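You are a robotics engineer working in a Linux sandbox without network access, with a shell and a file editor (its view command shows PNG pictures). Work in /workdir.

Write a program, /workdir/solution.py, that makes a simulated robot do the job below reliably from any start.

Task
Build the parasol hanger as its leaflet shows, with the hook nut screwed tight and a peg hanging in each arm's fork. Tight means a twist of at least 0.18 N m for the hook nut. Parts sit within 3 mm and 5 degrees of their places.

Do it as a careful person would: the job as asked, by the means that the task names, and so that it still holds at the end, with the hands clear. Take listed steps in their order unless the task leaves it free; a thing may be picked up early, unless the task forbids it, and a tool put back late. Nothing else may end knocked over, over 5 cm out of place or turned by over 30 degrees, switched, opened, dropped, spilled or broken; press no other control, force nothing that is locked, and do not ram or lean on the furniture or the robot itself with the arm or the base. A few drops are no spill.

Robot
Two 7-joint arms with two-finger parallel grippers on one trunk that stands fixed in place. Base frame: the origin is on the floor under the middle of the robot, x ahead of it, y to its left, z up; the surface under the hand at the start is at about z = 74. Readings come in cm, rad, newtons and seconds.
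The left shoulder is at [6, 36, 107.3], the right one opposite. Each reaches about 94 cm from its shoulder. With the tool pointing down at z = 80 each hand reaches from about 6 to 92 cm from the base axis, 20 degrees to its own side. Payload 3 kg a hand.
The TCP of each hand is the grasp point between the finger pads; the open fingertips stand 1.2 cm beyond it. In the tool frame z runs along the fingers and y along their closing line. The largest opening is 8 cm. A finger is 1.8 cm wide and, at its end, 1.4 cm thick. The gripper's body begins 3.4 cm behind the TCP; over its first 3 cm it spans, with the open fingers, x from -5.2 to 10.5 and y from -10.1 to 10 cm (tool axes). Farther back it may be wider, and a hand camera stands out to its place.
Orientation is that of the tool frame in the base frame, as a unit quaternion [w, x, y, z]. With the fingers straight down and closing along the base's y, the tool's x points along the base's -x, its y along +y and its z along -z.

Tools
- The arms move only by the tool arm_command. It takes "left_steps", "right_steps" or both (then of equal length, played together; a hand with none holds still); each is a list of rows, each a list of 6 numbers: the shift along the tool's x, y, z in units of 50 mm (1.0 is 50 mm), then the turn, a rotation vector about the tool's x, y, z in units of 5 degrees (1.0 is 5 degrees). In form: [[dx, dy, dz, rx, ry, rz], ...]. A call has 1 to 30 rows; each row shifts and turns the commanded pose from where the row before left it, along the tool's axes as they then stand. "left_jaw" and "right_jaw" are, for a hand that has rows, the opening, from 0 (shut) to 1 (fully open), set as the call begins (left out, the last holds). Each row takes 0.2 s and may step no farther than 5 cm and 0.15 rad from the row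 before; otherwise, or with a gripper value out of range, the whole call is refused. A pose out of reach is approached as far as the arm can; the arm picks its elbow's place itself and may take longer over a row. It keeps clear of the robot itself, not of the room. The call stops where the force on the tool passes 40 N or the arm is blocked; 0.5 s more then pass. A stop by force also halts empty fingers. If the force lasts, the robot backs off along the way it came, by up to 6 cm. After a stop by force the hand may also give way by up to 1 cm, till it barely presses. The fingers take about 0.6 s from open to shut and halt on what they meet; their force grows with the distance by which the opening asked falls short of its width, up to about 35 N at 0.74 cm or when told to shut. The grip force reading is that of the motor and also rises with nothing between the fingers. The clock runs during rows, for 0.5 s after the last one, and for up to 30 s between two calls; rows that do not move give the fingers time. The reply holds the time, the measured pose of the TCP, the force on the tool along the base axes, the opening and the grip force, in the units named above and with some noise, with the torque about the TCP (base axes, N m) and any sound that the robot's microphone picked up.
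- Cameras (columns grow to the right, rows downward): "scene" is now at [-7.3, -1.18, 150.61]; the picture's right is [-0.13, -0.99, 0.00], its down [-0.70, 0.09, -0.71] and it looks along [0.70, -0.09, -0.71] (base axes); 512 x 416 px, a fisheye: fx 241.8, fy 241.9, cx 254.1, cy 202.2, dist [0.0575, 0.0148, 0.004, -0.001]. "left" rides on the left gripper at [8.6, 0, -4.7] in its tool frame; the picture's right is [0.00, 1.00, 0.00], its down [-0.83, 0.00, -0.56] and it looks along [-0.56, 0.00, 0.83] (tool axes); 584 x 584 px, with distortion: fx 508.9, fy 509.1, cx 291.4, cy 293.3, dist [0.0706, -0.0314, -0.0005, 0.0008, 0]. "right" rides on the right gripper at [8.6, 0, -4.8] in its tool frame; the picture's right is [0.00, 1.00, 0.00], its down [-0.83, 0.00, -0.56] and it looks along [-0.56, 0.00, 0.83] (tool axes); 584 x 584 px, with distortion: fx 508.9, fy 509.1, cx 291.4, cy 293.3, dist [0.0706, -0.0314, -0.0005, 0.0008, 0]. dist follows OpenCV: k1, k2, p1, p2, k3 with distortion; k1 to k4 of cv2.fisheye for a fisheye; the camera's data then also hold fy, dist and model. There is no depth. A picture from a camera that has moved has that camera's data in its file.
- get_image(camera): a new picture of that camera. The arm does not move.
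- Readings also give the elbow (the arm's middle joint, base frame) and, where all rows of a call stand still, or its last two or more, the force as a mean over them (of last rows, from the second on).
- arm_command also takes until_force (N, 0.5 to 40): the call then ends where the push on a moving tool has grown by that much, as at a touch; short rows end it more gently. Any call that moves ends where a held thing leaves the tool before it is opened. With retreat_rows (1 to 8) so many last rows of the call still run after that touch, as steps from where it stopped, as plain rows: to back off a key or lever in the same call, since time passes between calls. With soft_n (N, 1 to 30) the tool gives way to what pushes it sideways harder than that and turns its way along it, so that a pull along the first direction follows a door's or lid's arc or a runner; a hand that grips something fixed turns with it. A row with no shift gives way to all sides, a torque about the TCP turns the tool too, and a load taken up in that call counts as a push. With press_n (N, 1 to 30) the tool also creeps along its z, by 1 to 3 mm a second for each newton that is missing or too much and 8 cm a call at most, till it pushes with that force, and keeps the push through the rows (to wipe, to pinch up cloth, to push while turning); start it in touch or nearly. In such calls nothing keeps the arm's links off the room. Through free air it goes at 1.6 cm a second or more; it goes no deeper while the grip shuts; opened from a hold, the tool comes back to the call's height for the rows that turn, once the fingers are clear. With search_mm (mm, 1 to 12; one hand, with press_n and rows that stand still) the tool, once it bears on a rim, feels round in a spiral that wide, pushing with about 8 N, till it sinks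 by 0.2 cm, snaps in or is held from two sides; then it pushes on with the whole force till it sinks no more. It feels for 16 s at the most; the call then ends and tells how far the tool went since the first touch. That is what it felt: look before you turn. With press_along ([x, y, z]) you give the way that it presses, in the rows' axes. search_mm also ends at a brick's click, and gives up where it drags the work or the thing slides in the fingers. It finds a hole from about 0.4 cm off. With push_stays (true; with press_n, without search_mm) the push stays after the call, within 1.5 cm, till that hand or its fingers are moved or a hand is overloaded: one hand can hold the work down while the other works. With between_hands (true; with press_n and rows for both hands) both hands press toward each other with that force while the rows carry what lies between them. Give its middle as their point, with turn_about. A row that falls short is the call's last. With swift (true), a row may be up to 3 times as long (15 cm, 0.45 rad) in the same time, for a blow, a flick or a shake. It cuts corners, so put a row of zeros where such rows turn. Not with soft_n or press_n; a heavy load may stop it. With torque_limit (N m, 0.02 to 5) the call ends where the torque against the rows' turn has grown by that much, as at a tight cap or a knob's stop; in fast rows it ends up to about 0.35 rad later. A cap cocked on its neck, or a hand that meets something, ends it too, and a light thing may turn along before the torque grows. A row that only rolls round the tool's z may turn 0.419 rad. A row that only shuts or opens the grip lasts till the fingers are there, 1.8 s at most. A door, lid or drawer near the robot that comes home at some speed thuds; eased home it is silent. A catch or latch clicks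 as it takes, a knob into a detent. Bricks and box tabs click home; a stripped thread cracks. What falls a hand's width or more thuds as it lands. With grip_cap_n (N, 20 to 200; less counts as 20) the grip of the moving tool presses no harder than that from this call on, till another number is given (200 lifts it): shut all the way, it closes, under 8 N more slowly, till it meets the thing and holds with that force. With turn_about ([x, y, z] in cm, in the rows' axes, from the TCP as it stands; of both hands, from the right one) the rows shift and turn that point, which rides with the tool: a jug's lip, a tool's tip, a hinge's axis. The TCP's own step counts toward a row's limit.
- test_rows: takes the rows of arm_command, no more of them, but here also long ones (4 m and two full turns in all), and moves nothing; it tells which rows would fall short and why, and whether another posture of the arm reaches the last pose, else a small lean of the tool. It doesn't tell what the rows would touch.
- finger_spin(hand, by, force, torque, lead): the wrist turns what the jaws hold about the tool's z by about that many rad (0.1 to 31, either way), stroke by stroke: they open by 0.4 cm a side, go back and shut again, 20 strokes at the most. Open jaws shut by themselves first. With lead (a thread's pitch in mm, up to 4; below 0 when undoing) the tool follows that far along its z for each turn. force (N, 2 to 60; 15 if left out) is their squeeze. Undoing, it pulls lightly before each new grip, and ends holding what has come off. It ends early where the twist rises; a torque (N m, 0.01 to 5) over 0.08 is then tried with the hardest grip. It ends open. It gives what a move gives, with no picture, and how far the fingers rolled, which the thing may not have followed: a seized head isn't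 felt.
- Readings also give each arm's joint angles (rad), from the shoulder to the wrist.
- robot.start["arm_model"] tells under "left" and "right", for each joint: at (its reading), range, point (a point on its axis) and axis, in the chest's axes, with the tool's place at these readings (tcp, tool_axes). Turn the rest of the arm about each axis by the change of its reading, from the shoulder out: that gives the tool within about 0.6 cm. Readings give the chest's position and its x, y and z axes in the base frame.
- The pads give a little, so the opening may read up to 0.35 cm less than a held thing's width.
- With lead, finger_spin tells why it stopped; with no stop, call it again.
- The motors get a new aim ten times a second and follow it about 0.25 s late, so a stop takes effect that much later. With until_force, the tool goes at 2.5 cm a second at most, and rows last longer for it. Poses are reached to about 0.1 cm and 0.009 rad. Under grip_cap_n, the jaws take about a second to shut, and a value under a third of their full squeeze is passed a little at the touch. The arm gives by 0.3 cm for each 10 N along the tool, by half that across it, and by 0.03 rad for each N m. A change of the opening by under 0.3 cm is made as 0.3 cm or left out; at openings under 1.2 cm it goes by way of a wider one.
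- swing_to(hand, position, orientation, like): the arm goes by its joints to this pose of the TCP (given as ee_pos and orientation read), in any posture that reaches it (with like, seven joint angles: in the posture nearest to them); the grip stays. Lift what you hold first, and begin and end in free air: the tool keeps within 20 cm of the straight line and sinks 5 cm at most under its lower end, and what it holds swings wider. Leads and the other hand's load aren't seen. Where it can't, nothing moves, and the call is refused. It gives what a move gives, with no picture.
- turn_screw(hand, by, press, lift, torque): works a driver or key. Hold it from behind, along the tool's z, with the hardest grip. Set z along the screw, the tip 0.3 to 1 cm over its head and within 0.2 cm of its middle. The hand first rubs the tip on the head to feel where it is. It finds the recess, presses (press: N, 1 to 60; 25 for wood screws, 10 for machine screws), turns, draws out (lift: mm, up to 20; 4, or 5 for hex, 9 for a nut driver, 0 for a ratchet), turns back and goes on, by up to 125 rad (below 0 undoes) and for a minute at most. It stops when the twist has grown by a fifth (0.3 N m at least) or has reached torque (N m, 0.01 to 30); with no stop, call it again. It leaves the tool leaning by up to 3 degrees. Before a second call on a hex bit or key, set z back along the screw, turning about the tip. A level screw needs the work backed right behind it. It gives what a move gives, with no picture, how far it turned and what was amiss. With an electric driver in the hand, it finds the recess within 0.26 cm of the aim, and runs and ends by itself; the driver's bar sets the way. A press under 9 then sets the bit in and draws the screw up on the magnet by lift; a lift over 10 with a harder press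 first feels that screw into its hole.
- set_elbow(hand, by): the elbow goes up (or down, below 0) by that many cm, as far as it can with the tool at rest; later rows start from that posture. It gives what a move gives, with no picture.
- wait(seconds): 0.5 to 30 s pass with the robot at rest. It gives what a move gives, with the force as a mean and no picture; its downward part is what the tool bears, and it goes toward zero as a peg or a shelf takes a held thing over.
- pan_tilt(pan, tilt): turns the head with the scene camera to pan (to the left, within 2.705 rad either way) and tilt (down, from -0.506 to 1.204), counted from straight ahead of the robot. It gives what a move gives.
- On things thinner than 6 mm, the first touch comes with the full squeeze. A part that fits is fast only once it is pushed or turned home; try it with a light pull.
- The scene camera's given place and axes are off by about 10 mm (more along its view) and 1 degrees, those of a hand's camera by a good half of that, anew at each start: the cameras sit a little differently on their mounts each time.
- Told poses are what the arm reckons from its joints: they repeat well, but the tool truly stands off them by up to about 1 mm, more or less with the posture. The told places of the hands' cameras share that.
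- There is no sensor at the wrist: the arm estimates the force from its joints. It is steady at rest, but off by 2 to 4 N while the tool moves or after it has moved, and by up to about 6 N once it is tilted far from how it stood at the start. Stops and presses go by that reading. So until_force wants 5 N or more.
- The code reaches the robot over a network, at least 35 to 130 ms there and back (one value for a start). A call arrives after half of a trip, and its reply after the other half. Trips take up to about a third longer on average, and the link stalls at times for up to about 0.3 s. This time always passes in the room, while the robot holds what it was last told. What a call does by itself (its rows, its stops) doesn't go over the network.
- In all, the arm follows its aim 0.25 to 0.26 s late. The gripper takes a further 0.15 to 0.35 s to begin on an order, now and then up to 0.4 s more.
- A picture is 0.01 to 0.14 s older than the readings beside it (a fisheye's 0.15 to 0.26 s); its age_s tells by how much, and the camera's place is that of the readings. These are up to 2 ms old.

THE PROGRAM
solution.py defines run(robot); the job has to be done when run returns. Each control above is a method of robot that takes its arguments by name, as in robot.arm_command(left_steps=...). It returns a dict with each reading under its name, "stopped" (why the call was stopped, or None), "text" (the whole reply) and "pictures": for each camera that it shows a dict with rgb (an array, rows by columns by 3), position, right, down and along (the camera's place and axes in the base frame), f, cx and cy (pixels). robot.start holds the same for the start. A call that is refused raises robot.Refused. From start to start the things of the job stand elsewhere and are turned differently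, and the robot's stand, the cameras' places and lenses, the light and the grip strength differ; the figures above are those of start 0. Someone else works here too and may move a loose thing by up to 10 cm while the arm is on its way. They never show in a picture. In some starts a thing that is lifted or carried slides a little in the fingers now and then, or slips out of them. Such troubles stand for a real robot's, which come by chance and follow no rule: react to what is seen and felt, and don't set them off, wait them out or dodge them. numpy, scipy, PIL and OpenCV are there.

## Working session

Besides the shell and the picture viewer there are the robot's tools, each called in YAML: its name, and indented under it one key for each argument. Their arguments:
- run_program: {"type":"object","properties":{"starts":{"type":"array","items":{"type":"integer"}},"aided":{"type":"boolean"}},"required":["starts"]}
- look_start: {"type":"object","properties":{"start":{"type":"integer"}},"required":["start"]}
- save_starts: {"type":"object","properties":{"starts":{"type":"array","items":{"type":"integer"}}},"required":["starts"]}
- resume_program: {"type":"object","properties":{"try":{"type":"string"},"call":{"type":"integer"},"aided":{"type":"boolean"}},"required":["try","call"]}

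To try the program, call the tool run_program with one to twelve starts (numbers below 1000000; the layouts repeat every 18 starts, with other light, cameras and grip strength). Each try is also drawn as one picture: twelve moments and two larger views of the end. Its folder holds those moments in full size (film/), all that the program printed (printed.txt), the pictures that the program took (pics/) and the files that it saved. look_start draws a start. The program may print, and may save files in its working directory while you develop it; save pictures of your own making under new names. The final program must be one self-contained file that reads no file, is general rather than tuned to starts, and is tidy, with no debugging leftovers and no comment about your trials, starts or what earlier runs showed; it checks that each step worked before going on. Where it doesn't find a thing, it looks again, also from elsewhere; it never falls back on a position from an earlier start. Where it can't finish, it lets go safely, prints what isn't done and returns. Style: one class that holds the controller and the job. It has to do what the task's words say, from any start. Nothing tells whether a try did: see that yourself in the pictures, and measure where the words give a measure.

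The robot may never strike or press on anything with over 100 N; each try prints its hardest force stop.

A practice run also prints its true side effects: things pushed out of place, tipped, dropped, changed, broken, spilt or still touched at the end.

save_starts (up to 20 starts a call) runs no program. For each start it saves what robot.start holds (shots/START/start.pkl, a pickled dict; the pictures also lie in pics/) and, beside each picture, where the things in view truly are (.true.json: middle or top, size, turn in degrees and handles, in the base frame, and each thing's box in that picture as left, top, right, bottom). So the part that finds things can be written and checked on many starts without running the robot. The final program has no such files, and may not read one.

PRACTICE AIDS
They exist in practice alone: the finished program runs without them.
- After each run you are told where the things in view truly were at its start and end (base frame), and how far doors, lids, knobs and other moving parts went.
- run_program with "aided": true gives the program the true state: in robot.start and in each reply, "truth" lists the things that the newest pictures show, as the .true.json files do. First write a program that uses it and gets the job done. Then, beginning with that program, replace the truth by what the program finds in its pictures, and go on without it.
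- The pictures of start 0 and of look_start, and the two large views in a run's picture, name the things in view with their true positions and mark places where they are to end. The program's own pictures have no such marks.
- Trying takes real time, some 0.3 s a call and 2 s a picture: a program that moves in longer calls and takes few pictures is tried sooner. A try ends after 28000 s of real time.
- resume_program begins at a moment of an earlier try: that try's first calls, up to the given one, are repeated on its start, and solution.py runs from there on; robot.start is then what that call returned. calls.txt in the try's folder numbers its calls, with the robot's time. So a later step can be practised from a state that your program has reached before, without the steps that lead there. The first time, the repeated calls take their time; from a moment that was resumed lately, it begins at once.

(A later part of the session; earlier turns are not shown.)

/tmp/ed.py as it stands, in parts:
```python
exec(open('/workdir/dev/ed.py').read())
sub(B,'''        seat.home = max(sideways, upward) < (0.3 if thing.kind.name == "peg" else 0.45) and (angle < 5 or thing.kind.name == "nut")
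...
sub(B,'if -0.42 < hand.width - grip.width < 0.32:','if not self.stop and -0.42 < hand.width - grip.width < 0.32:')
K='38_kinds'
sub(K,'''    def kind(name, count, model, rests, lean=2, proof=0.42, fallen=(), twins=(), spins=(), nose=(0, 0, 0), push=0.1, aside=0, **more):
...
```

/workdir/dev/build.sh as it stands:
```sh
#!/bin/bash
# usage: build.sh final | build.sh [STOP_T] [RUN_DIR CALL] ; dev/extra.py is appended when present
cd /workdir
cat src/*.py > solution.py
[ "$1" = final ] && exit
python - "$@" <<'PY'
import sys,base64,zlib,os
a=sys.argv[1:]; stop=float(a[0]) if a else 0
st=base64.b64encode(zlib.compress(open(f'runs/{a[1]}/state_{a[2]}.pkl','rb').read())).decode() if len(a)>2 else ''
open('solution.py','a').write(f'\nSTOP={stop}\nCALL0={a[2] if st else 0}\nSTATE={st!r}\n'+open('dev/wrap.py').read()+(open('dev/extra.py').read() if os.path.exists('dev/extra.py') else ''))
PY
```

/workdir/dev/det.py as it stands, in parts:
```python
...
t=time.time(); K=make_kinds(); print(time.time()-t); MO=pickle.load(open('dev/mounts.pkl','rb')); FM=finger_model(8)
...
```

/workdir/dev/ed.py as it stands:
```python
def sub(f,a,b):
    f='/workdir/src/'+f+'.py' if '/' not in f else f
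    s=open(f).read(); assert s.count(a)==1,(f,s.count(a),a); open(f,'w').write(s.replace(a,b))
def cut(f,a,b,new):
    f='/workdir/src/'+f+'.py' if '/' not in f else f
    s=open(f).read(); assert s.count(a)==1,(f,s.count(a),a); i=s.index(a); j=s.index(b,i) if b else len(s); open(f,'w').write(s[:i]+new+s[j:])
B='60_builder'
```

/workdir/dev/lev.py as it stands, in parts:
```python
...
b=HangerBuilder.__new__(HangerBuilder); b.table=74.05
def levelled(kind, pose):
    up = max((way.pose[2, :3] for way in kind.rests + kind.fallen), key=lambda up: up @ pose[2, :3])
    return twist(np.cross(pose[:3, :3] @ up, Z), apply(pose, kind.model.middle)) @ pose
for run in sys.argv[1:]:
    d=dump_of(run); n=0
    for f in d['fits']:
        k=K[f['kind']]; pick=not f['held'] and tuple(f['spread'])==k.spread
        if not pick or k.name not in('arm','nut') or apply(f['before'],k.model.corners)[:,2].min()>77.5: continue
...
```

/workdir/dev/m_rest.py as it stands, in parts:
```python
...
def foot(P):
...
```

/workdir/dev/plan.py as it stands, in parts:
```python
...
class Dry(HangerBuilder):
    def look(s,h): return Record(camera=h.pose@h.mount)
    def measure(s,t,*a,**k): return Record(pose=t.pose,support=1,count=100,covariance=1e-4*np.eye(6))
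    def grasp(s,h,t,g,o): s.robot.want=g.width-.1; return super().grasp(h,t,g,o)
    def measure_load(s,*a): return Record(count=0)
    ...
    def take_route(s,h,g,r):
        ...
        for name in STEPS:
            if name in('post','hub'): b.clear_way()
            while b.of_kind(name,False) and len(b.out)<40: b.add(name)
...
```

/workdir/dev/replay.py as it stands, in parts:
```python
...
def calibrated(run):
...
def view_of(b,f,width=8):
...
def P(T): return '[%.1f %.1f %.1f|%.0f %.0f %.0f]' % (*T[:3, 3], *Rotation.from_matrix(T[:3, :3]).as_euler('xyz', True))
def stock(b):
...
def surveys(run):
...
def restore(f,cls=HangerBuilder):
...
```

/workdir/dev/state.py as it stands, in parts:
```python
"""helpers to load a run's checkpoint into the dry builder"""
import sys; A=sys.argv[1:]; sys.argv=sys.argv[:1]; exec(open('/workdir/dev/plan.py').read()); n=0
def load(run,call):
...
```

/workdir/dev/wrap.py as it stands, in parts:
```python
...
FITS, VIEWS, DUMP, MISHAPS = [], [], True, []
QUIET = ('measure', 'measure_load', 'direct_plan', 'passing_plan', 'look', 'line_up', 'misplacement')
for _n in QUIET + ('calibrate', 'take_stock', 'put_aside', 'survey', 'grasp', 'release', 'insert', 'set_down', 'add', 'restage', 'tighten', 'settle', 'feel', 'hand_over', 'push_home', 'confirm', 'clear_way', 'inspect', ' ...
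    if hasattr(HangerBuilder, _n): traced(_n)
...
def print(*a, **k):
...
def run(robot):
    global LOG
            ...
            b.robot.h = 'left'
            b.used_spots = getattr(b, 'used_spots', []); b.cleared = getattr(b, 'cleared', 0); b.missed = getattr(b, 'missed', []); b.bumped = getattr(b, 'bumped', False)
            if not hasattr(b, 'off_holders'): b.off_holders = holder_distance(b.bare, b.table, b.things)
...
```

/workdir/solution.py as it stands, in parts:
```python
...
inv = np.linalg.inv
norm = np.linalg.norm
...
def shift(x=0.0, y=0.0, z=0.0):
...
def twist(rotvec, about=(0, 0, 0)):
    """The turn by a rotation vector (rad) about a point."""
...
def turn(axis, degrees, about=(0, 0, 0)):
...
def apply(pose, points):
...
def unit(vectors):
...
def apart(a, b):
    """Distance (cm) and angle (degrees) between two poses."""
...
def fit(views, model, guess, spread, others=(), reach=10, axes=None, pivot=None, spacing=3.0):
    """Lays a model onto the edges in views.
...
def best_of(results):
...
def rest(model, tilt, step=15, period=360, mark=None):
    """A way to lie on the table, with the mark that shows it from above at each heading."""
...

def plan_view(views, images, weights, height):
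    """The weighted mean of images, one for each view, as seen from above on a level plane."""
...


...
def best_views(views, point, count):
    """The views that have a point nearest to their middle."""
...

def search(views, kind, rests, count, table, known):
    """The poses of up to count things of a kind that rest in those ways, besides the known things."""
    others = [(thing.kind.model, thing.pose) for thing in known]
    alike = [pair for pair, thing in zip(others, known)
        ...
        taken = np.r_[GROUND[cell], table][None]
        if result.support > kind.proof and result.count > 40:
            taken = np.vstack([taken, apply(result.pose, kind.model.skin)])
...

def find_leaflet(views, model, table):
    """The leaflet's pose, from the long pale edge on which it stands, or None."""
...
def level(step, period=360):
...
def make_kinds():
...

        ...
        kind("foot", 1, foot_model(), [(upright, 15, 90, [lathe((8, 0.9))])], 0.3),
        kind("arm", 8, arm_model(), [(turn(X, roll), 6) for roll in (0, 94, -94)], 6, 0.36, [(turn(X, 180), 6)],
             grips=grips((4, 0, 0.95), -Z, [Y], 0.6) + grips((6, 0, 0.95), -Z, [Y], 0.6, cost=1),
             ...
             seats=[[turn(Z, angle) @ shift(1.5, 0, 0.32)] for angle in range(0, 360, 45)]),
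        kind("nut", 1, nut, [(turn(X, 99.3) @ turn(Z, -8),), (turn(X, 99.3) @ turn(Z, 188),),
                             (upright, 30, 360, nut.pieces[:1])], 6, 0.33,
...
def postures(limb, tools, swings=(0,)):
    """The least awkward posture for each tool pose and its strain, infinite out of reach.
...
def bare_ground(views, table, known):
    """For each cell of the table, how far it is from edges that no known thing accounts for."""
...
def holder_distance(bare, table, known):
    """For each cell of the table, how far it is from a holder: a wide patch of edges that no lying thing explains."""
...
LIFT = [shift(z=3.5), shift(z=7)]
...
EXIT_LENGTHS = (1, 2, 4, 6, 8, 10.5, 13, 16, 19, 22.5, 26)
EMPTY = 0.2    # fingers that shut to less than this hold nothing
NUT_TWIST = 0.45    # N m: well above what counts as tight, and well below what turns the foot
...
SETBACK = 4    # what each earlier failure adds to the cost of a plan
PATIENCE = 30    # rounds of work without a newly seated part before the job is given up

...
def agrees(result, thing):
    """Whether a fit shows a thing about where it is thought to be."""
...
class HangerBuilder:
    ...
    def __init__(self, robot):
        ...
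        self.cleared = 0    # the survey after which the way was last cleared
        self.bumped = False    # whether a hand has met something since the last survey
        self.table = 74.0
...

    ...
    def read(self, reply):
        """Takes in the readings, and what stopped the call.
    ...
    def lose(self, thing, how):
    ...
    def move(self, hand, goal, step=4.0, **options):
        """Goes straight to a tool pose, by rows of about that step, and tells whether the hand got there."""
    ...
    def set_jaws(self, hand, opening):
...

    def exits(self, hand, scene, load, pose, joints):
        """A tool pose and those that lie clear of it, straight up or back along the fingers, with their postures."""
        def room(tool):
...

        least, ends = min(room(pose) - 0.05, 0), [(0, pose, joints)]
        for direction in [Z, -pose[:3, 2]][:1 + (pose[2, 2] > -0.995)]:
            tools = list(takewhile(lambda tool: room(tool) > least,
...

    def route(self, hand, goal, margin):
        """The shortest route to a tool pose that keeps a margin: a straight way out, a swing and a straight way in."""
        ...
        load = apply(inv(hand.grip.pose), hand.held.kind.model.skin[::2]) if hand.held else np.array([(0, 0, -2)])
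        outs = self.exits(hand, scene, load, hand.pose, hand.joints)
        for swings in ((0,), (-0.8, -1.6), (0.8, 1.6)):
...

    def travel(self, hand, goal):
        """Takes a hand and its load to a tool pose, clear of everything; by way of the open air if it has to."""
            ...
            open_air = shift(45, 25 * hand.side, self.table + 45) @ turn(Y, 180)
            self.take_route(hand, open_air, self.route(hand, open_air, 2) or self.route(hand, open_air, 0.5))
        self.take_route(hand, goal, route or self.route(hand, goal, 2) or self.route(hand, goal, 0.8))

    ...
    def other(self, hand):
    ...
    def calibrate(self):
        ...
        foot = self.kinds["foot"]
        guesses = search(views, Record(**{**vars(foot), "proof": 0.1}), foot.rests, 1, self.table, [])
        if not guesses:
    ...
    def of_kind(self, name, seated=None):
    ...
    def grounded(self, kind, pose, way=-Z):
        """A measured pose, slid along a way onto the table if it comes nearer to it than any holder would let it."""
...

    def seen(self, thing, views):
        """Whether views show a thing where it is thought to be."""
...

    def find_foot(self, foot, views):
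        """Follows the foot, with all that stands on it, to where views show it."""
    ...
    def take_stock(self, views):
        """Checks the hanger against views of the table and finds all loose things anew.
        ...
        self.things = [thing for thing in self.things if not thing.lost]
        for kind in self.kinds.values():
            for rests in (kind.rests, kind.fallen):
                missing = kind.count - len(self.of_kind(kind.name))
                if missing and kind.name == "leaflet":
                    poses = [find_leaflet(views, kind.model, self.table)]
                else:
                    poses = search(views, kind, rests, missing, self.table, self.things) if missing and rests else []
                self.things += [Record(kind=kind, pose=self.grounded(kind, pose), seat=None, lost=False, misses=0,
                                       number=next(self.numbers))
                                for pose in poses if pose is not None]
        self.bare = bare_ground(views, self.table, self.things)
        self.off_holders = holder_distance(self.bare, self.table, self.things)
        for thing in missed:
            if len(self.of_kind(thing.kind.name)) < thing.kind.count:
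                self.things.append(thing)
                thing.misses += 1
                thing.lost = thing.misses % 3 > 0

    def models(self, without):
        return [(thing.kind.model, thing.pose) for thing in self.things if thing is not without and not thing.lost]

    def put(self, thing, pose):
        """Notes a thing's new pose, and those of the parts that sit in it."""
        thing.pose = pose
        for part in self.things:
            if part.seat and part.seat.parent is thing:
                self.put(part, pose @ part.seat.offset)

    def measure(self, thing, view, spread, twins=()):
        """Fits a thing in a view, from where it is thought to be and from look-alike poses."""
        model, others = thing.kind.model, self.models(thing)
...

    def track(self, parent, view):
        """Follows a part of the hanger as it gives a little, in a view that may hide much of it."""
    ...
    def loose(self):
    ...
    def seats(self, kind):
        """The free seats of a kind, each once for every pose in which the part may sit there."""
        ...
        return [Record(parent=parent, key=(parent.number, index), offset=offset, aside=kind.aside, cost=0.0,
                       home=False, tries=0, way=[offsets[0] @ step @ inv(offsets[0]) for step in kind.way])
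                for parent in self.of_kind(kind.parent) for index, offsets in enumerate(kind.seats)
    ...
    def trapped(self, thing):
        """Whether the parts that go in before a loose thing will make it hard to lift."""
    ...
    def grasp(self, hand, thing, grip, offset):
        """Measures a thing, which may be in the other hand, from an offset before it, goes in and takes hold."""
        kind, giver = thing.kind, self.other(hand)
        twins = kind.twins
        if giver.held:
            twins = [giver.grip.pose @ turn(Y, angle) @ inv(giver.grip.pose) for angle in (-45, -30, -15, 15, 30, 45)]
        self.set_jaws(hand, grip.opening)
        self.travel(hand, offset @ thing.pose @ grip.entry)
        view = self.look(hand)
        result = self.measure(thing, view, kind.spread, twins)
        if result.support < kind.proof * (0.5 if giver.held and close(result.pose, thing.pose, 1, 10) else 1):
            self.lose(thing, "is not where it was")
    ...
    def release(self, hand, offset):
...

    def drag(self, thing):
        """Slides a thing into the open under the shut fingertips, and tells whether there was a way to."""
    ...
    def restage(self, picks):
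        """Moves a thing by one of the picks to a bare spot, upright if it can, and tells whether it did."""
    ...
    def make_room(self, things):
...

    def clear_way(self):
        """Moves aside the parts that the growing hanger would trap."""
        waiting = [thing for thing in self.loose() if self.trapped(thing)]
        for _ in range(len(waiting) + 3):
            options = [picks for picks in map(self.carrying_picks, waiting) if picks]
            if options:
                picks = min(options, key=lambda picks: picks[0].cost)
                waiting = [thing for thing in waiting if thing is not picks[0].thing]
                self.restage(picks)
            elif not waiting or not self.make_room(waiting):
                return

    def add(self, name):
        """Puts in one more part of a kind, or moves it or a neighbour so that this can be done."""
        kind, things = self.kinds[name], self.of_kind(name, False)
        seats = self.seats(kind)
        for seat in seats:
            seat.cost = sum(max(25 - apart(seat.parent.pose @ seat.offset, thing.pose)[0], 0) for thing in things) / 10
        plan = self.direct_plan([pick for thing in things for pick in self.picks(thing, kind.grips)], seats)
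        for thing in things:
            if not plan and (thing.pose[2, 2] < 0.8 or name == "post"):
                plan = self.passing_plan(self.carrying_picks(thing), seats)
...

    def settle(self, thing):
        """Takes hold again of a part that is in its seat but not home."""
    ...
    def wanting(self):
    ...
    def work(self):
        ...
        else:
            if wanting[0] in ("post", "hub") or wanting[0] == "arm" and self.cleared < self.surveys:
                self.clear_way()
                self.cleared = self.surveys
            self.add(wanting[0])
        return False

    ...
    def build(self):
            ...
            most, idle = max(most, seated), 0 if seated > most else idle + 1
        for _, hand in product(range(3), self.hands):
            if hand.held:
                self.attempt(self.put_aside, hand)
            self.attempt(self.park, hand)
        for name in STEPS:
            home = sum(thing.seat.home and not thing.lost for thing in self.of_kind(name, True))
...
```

```bash
cd /workdir; cat > /tmp/e.py <<'EOF'
exec(open('dev/ed.py').read())
sub('38_kinds','for roll in (0, 94, -94)]','for roll in (0, 90, -90)]')
sub('38_kinds','(turn(X, 99.3) @ turn(Z, -8),), (turn(X, 99.3) @ turn(Z, 188),)','(turn(X, 99.8) @ turn(Z, 10),), (turn(X, 99.8) @ turn(Z, 170),)')
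sub('35_search','''def plan_view(views''','''def levelled(kind, pose):
    """A pose tipped about the thing's middle into the nearest of its ways to rest."""
    up = max((way.pose[2, :3] for way in kind.rests + kind.fallen), key=lambda up: up @ pose[2, :3])
    return twist(np.cross(pose[:3, :3] @ up, Z), apply(pose, kind.model.middle)) @ pose


def plan_view(views''')
sub('35_search','''def search(views, kind, rests, count, table, known):
    """The poses of up to count things of a kind that rest in those ways, besides the known things."""
''','''def search(views, kind, rests, count, table, known, rigour=1.0):
    """The poses of up to count things of a kind that rest in those ways, besides the known things.

    rigour is the share of the kind's usual proof that is asked for.
    """
''')
sub('35_search','if result.support > kind.proof and result.count > 40:','if result.support > rigour * kind.proof and result.count > 40:')
sub(B,'''search(views, Record(**{**vars(foot), "proof": 0.1}), foot.rests, 1, self.table, [])''','''search(views, foot, foot.rests, 1, self.table, [], 0.25)''')

# close look
sub(B,'''        kind, giver = thing.kind, self.other(hand)
        twins = kind.twins
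        if giver.held:
            twins = [giver.grip.pose @ turn(Y, angle) @ inv(giver.grip.pose) for angle in (-45, -30, -15, 15, 30, 45)]
        self.set_jaws(hand, grip.opening)
        self.travel(hand, offset @ thing.pose @ grip.entry)
        view = self.look(hand)
        result = self.measure(thing, view, kind.spread, twins)
''','''        kind, giver = thing.kind, self.other(hand)
        self.set_jaws(hand, grip.opening)
        self.travel(hand, offset @ thing.pose @ grip.entry)
        view = self.look(hand)
        result = self.measure_offered(giver, view) if giver.held else self.measure_lying(thing, view)
''')
sub(B,'''    def track(self, parent, view):''','''    def measure_lying(self, thing, view):
        """Fits a thing that is about to be lifted: freely, and also held level, for a dim face can feign a tilt."""
        kind, others = thing.kind, self.models(thing)
        free = self.measure(thing, view, kind.spread, kind.twins)
        return best_of([free] + [fit([view], kind.model, levelled(kind, pose), (1, 1, 0.5, 0.5, 0.5, 10), others, 14)
                                 for pose in (thing.pose, free.pose)])

    def measure_offered(self, giver, view):
        """Fits the thing that the other hand holds out, which may have swung in its fingers."""
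        twins = [giver.grip.pose @ turn(Y, angle) @ inv(giver.grip.pose) for angle in (-45, -30, -15, 15, 30, 45)]
        return self.measure(giver.held, view, giver.held.kind.spread, twins)

    def track(self, parent, view):''')

# strays
cut(B,'''    def seen(self, thing, views):''','''    def find_foot''','''    def missing(self, kind):
        return kind.count - len(self.of_kind(kind.name))

    def new_thing(self, kind, pose, seat=None):
        return Record(kind=kind, pose=self.grounded(kind, pose), seat=seat, lost=False, misses=0,
                      number=next(self.numbers))

    def seen(self, thing, views, play=180):
        """Whether views show a thing where it is thought to be, turned by less than that play (degrees)."""
        results = (self.measure(thing, view, (0.4, 0.4, 0.4, 2, 2, 4))
                   for view in best_views(views, apply(thing.pose, thing.kind.model.middle), 4))
        return any(result.count > 30 and agrees(result, thing) and apart(result.pose, thing.pose)[1] < play
                   for result in results)

''')
cut(B,'''        for kind in self.kinds.values():
            for rests in (kind.rests, kind.fallen):''','''    def models(self''','''        for kind in self.kinds.values():
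            for rests in (kind.rests, kind.fallen):
                count = self.missing(kind)
                if count and kind.name == "leaflet":
                    poses = [find_leaflet(views, kind.model, self.table)]
                else:
                    poses = search(views, kind, rests, count, self.table, self.things) if count and rests else []
                self.things += [self.new_thing(kind, pose) for pose in poses if pose is not None]
        self.bare = bare_ground(views, self.table, self.things)
        self.off_holders = holder_distance(self.bare, self.table, self.things)
        for thing in missed:
            if self.missing(thing.kind):
                self.things.append(thing)
                thing.misses += 1
                thing.lost = thing.misses % 3 > 0
        for name in self.wanting()[:1]:
            self.find_strays(self.kinds[name], views)

    def find_strays(self, kind, views):
        """Looks harder for missing parts: in the free seats, into which they may have fallen, then by fainter signs."""
        for seat in self.seats(kind):
            thing = self.new_thing(kind, seat.parent.pose @ seat.offset, seat)
            free = all(seat.key != other.seat.key for other in self.of_kind(kind.name, True))
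            if self.missing(kind) and free and self.seen(thing, views, 20):
                self.things.append(thing)
        if self.missing(kind) and not self.of_kind(kind.name, False):
            poses = search(views, kind, kind.rests + kind.fallen, 1, self.table, self.things, 0.6)
            self.things += [self.new_thing(kind, pose) for pose in poses]

''')
sub(B,'''home=False, tries=0, way=''','''axis=parent.pose[:3, 3], home=False, tries=0,
                       way=''')

# routes
sub(B,'''EMPTY = 0.2 ''','''SLANTS = [unit(Z + 0.7 * direction) for direction in level(45)]    # ways out from under something
EMPTY = 0.2 ''')
sub(B,'''    def exits(self, hand, scene, load, pose, joints):
        """A tool pose and those that lie clear of it, straight up or back along the fingers, with their postures."""''',
'''    def exits(self, hand, scene, load, pose, joints, slants=()):
        """A tool pose and those clear of it, straight up, back along the fingers or on slants, with their postures."""''')
sub(B,'''for direction in [Z, -pose[:3, 2]][:1 + (pose[2, 2] > -0.995)]:''','''for direction in [Z, *slants] + [-pose[:3, 2]] * (int(pose[2, 2] > -0.995)):''')
sub(B,'''[Z, *slants] + [-pose[:3, 2]] * (int(pose[2, 2] > -0.995)):''','''[Z, *slants] + ([-pose[:3, 2]] if pose[2, 2] > -0.995 else []):''')
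sub(B,'def route(self, hand, goal, margin):','def route(self, hand, goal, margin, slants=()):')
sub(B,'outs = self.exits(hand, scene, load, hand.pose, hand.joints)','outs = self.exits(hand, scene, load, hand.pose, hand.joints, slants)')
sub(B,'''            self.take_route(hand, open_air, self.route(hand, open_air, 2) or self.route(hand, open_air, 0.5))''',
'''            self.take_route(hand, open_air, self.route(hand, open_air, 2) or self.route(hand, open_air, 0.5)
                            or self.route(hand, open_air, 0.5, SLANTS))''')

# clearing the way
cut(B,'''    def clear_way(self):''','''    def add(self''','''    def clear_way(self):
        """Moves aside the parts that the growing hanger would trap, and returns those that it could not lift."""
        waiting, left = [thing for thing in self.loose() if self.trapped(thing)], []
        for _ in range(len(waiting) + 3):
            options = [picks for picks in map(self.carrying_picks, waiting) if picks]
            if options:
                picks = min(options, key=lambda picks: picks[0].cost)
                waiting = [thing for thing in waiting if thing is not picks[0].thing]
                if not self.restage(picks):
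                    left.append(picks[0].thing)
            elif not waiting or not self.make_room(waiting):
                break
        return left + waiting

    def rescue(self, thing):
        """Drags a part into the open before the hanger traps it; where it cannot, has the part looked for anew."""
        self.rescues += 1
        if not self.drag(thing):
            self.lose(thing, "cannot be got out of the hanger's way")

''')
sub(B,'''            if wanting[0] in ("post", "hub") or wanting[0] == "arm" and self.cleared < self.surveys:
                self.clear_way()
                self.cleared = self.surveys
            self.add(wanting[0])
''','''            self.advance(wanting[0])
''')
sub(B,'''    def settle(self, thing):''','''    def advance(self, name):
        """Goes on with one of the leaflet's steps, once no loose part is in the growing hanger's way."""
        if name in ("post", "hub") or name == "arm" and self.cleared < self.surveys:
            left = self.clear_way()
            if left and name != "post" and self.rescues < RESCUES:
                return self.rescue(left[self.rescues % len(left)])
            self.cleared = self.surveys
        self.add(name)

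    def settle(self, thing):''')
sub(B,'''PATIENCE = 30 ''','''RESCUES = 4    # tries at parts that cannot be lifted out of the hanger's way, before it is built over them
PATIENCE = 30 ''')
sub(B,'''        self.bumped = False    #''','''        self.rescues = 0
        self.bumped = False    #''')

# letting go at the end
sub(B,'''    def drag(self, thing):''','''    def let_go(self, hand):
        """Lowers the held thing where it is until it touches, and lets go of it."""
        height = apply(hand.held.pose, hand.held.kind.model.corners)[:, 2].min() - self.table
        self.move(hand, shift(z=-height) @ hand.aim, 0.5, until_force=6)
        self.release(hand, LIFT[-1])

    def drag(self, thing):''')
sub(B,'''        for _, hand in product(range(3), self.hands):
            if hand.held:
                self.attempt(self.put_aside, hand)
            self.attempt(self.park, hand)
''','''        for hand, action in product(self.hands, (self.put_aside, self.put_aside, self.let_go)):
            if hand.held:
                self.attempt(action, hand)
        for hand in self.hands:
            self.attempt(self.park, hand)
''')
sub('/workdir/dev/wrap.py',"b.bumped = getattr(b, 'bumped', False)","b.bumped = getattr(b, 'bumped', False); b.rescues = getattr(b, 'rescues', 0)")
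sub('/workdir/dev/wrap.py',"'inspect', 'drag')","'inspect', 'drag', 'rescue', 'find_strays', 'let_go')")
sub('/workdir/dev/wrap.py',"QUIET = ('measure', ","QUIET = ('measure', 'measure_lying', ")
sub('/workdir/dev/plan.py',"    def grasp(s,h,t,g,o)","    def measure_lying(s,t,v): return s.measure(t)\n    def grasp(s,h,t,g,o)")
sub('/workdir/dev/plan.py',"            if name in('post','hub'): b.clear_way()","            if name in('post','hub'): b.out.append('left=%s'%[t.kind.name for t in b.clear_way()])")
EOF
python /tmp/e.py; dev/build.sh final; grep -n '.\{121,\}' solution.py; export OMP_NUM_THREADS=1 OPENBLAS_NUM_THREADS=1
cat > /tmp/c.py <<'EOF'
exec(open('/workdir/dev/replay.py').read())
b=restore('/tmp/stuck.pkl'); h=b.hands[0]; t=time.time(); r=b.route(h,shift(45,25,b.table+45)@turn(Y,180),.5,SLANTS); print(P(h.pose),r and P(r[0]),time.time()-t)
b=restore('/tmp/b205.pkl'); th=min(b.of_kind('arm'),key=lambda t:norm(apply(t.pose,t.kind.model.middle)[:2]-(80,2)))
b.things=[t for t in b.things if t is th or t.kind.name in('leaflet','foot','post','peg')]
for f in('240_left','252_right'): print(P(b.measure_lying(th,view_of(b,'/workdir/runs/031_start205/pics/'+f+'.png',4)).pose))
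b=restore('/tmp/b202.pkl'); b.take_stock([view_of(b,f) for f in surveys('031_start202')[2]]); stock(b)
EOF
cat > /tmp/d.py <<'EOF'
exec(open('/workdir/dev/replay.py').read())
b,V=calibrated('031_start207'); b.take_stock(V); stock(b)
EOF
time (python /tmp/c.py > /tmp/s1 2>&1 & python /tmp/d.py > /tmp/s2 2>&1; wait); cat /tmp/s1 /tmp/s2 | grep -v peg
```

```text
1.0671424865722656
[82.0 20.1 82.5|-180 0 60] [84.3 20.1 85.8|-180 0 60] 0.29883551597595215
[78.5 -6.3 74.3|-0 0 90]
[78.6 -5.7 74.5|-1 1 90]
   leaflet [102.3 -14.   87.3] [92.7 -13.8 74.1|0 0 -1]  
   foot [ 71.1 -14.1  76.6] [71.1 -14.1 74.1|-0 -0 90]  
   arm [ 90.9 -54.9  75.3] [84.4 -57.8 74.1|-6 -1 23]  
   arm [ 47.5 -17.8  75.2] [52.1 -12.4 74.1|-0 -0 -130]  
   arm [47.  10.8 75.3] [52.0 5.7 74.1|2 -0 135]  
   arm [ 41.9 -13.4  75.3] [36.8 -18.3 74.0|0 -1 45]  
   arm [43.1 -3.  75.2] [39.0 -8.8 74.1|1 0 54]  
   arm [38.8  2.8 75.2] [33.8 -2.3 74.2|1 1 45]  
   arm [55.6 18.6 75.2] [49.0 16.0 74.2|-1 1 21]  
   arm [ 45.6 -41.7  75.3] [52.0 -38.8 74.1|1 -0 -156]  
   nut [ 49.9 -29.4  77.6] [49.9 -29.4 74.1|-0 -0 -1]  
   disc [36.3 10.8 74.6] [36.3 10.8 74.1|0 -0 6]  
   hub [70.3 24.7 75.4] [70.3 24.7 74.2|1 1 66]  
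   post [ 71.1 -14.1  84.4] [71.1 -14.1 75.3|-0 -0 90] * 
1.201294183731079
   leaflet [94.2 -2.2 87.2] [84.6 -1.5 73.9|0 0 -4]  
   foot [66.   5.9 76.4] [66.0 5.9 73.9|-0 0 90]  
   arm [61.5 42.2 75.1] [68.5 42.7 73.9|-2 0 -176]  
   arm [47.9 -2.4 75.1] [51.7 3.5 73.9|-1 -1 -123]  
   arm [60.8 35.5 76. ] [67.8 34.9 74.9|1 0 176]  
   arm [44.5 15.5 75. ] [51.3 13.3 73.9|-1 0 162]  
   arm [80.4  5.3 75.1] [81.0 12.3 73.9|0 -0 -94]  
   arm [76.6  9.6 75. ] [76.9 16.7 73.9|-1 -0 -92]  
   arm [ 52.6 -23.6  76.2] [52.2 -16.5 75.2|5 2 -86]  
   arm [36.3 34.1 75.3] [39.5 27.8 73.9|6 -2 118]  
   nut [69.1 50.5 75.1] [70.8 47.4 75.6|-99 -11 31]  
   disc [88.2 37.5 74.4] [88.2 37.5 74.0|2 0 10]  
   hub [71.  23.5 75.1] [71.0 23.5 73.9|0 0 33]  
   post [80.9 28.1 83. ] [80.9 28.0 73.9|-0 -0 -18]  
real	1m7.413s
user	1m59.347s
sys	0m0.939s
```

```bash
cd /workdir && ls && ls dev src && cp -r src dev/src_032 && wc -l solution.py src/*.py && cat dev/build.sh
```

```text
__pycache__
dev
pics
runs
shots
solution.py
src
start0
v
dev:
all.py
bare.py
base.py
blocks.py
build.sh
cal0.py
data.py
det.py
ed.py
err.py
fits.py
found0.pkl
found1.pkl
found10.pkl
found11.pkl
found12.pkl
found13.pkl
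found14.pkl
found15.pkl
found16.pkl
found17.pkl
found2.pkl
found3.pkl
found4.pkl
found5.pkl
found6.pkl
found7.pkl
found8.pkl
found9.pkl
he_foot.pkl
hits.py
lev.py
lg
loads.py
loadshow.py
loadtest.py
m_arm.py
m_fin.py
m_hub.py
m_rest.py
mc.py
mfits.py
mont.py
mounts.pkl
moved.py
ms
pegyaw.py
pics.py
plan.py
refit.py
relerr.py
reload.py
replay.py
route.py
show.py
slid.py
snags.py
src_015
src_018
src_020
src_024
src_026
src_029
src_030
src_031
src_031pre
state.py
stations.py
sup.py
t.py
t2.py
tr.py
util.py
why.py
wrap.py

src:
00_head.py
10_solids.py
20_parts.py
30_vision.py
35_search.py
38_kinds.py
40_limbs.py
45_room.py
60_builder.py
  1968 solution.py
    84 src/00_head.py
    91 src/10_solids.py
    59 src/20_parts.py
   222 src/30_vision.py
   127 src/35_search.py
   129 src/38_kinds.py
    71 src/40_limbs.py
   163 src/45_room.py
  1022 src/60_builder.py
  3936 total
#!/bin/bash
# usage: build.sh final | build.sh [STOP_T] [RUN_DIR CALL] ; dev/extra.py is appended when present
cd /workdir
cat src/*.py > solution.py
[ "$1" = final ] && exit
python - "$@" <<'PY'
import sys,base64,zlib,os
a=sys.argv[1:]; stop=float(a[0]) if a else 0
st=base64.b64encode(zlib.compress(open(f'runs/{a[1]}/state_{a[2]}.pkl','rb').read())).decode() if len(a)>2 else ''
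open('solution.py','a').write(f'\nSTOP={stop}\nCALL0={a[2] if st else 0}\nSTATE={st!r}\n'+open('dev/wrap.py').read()+(open('dev/extra.py').read() if os.path.exists('dev/extra.py') else ''))
PY
```

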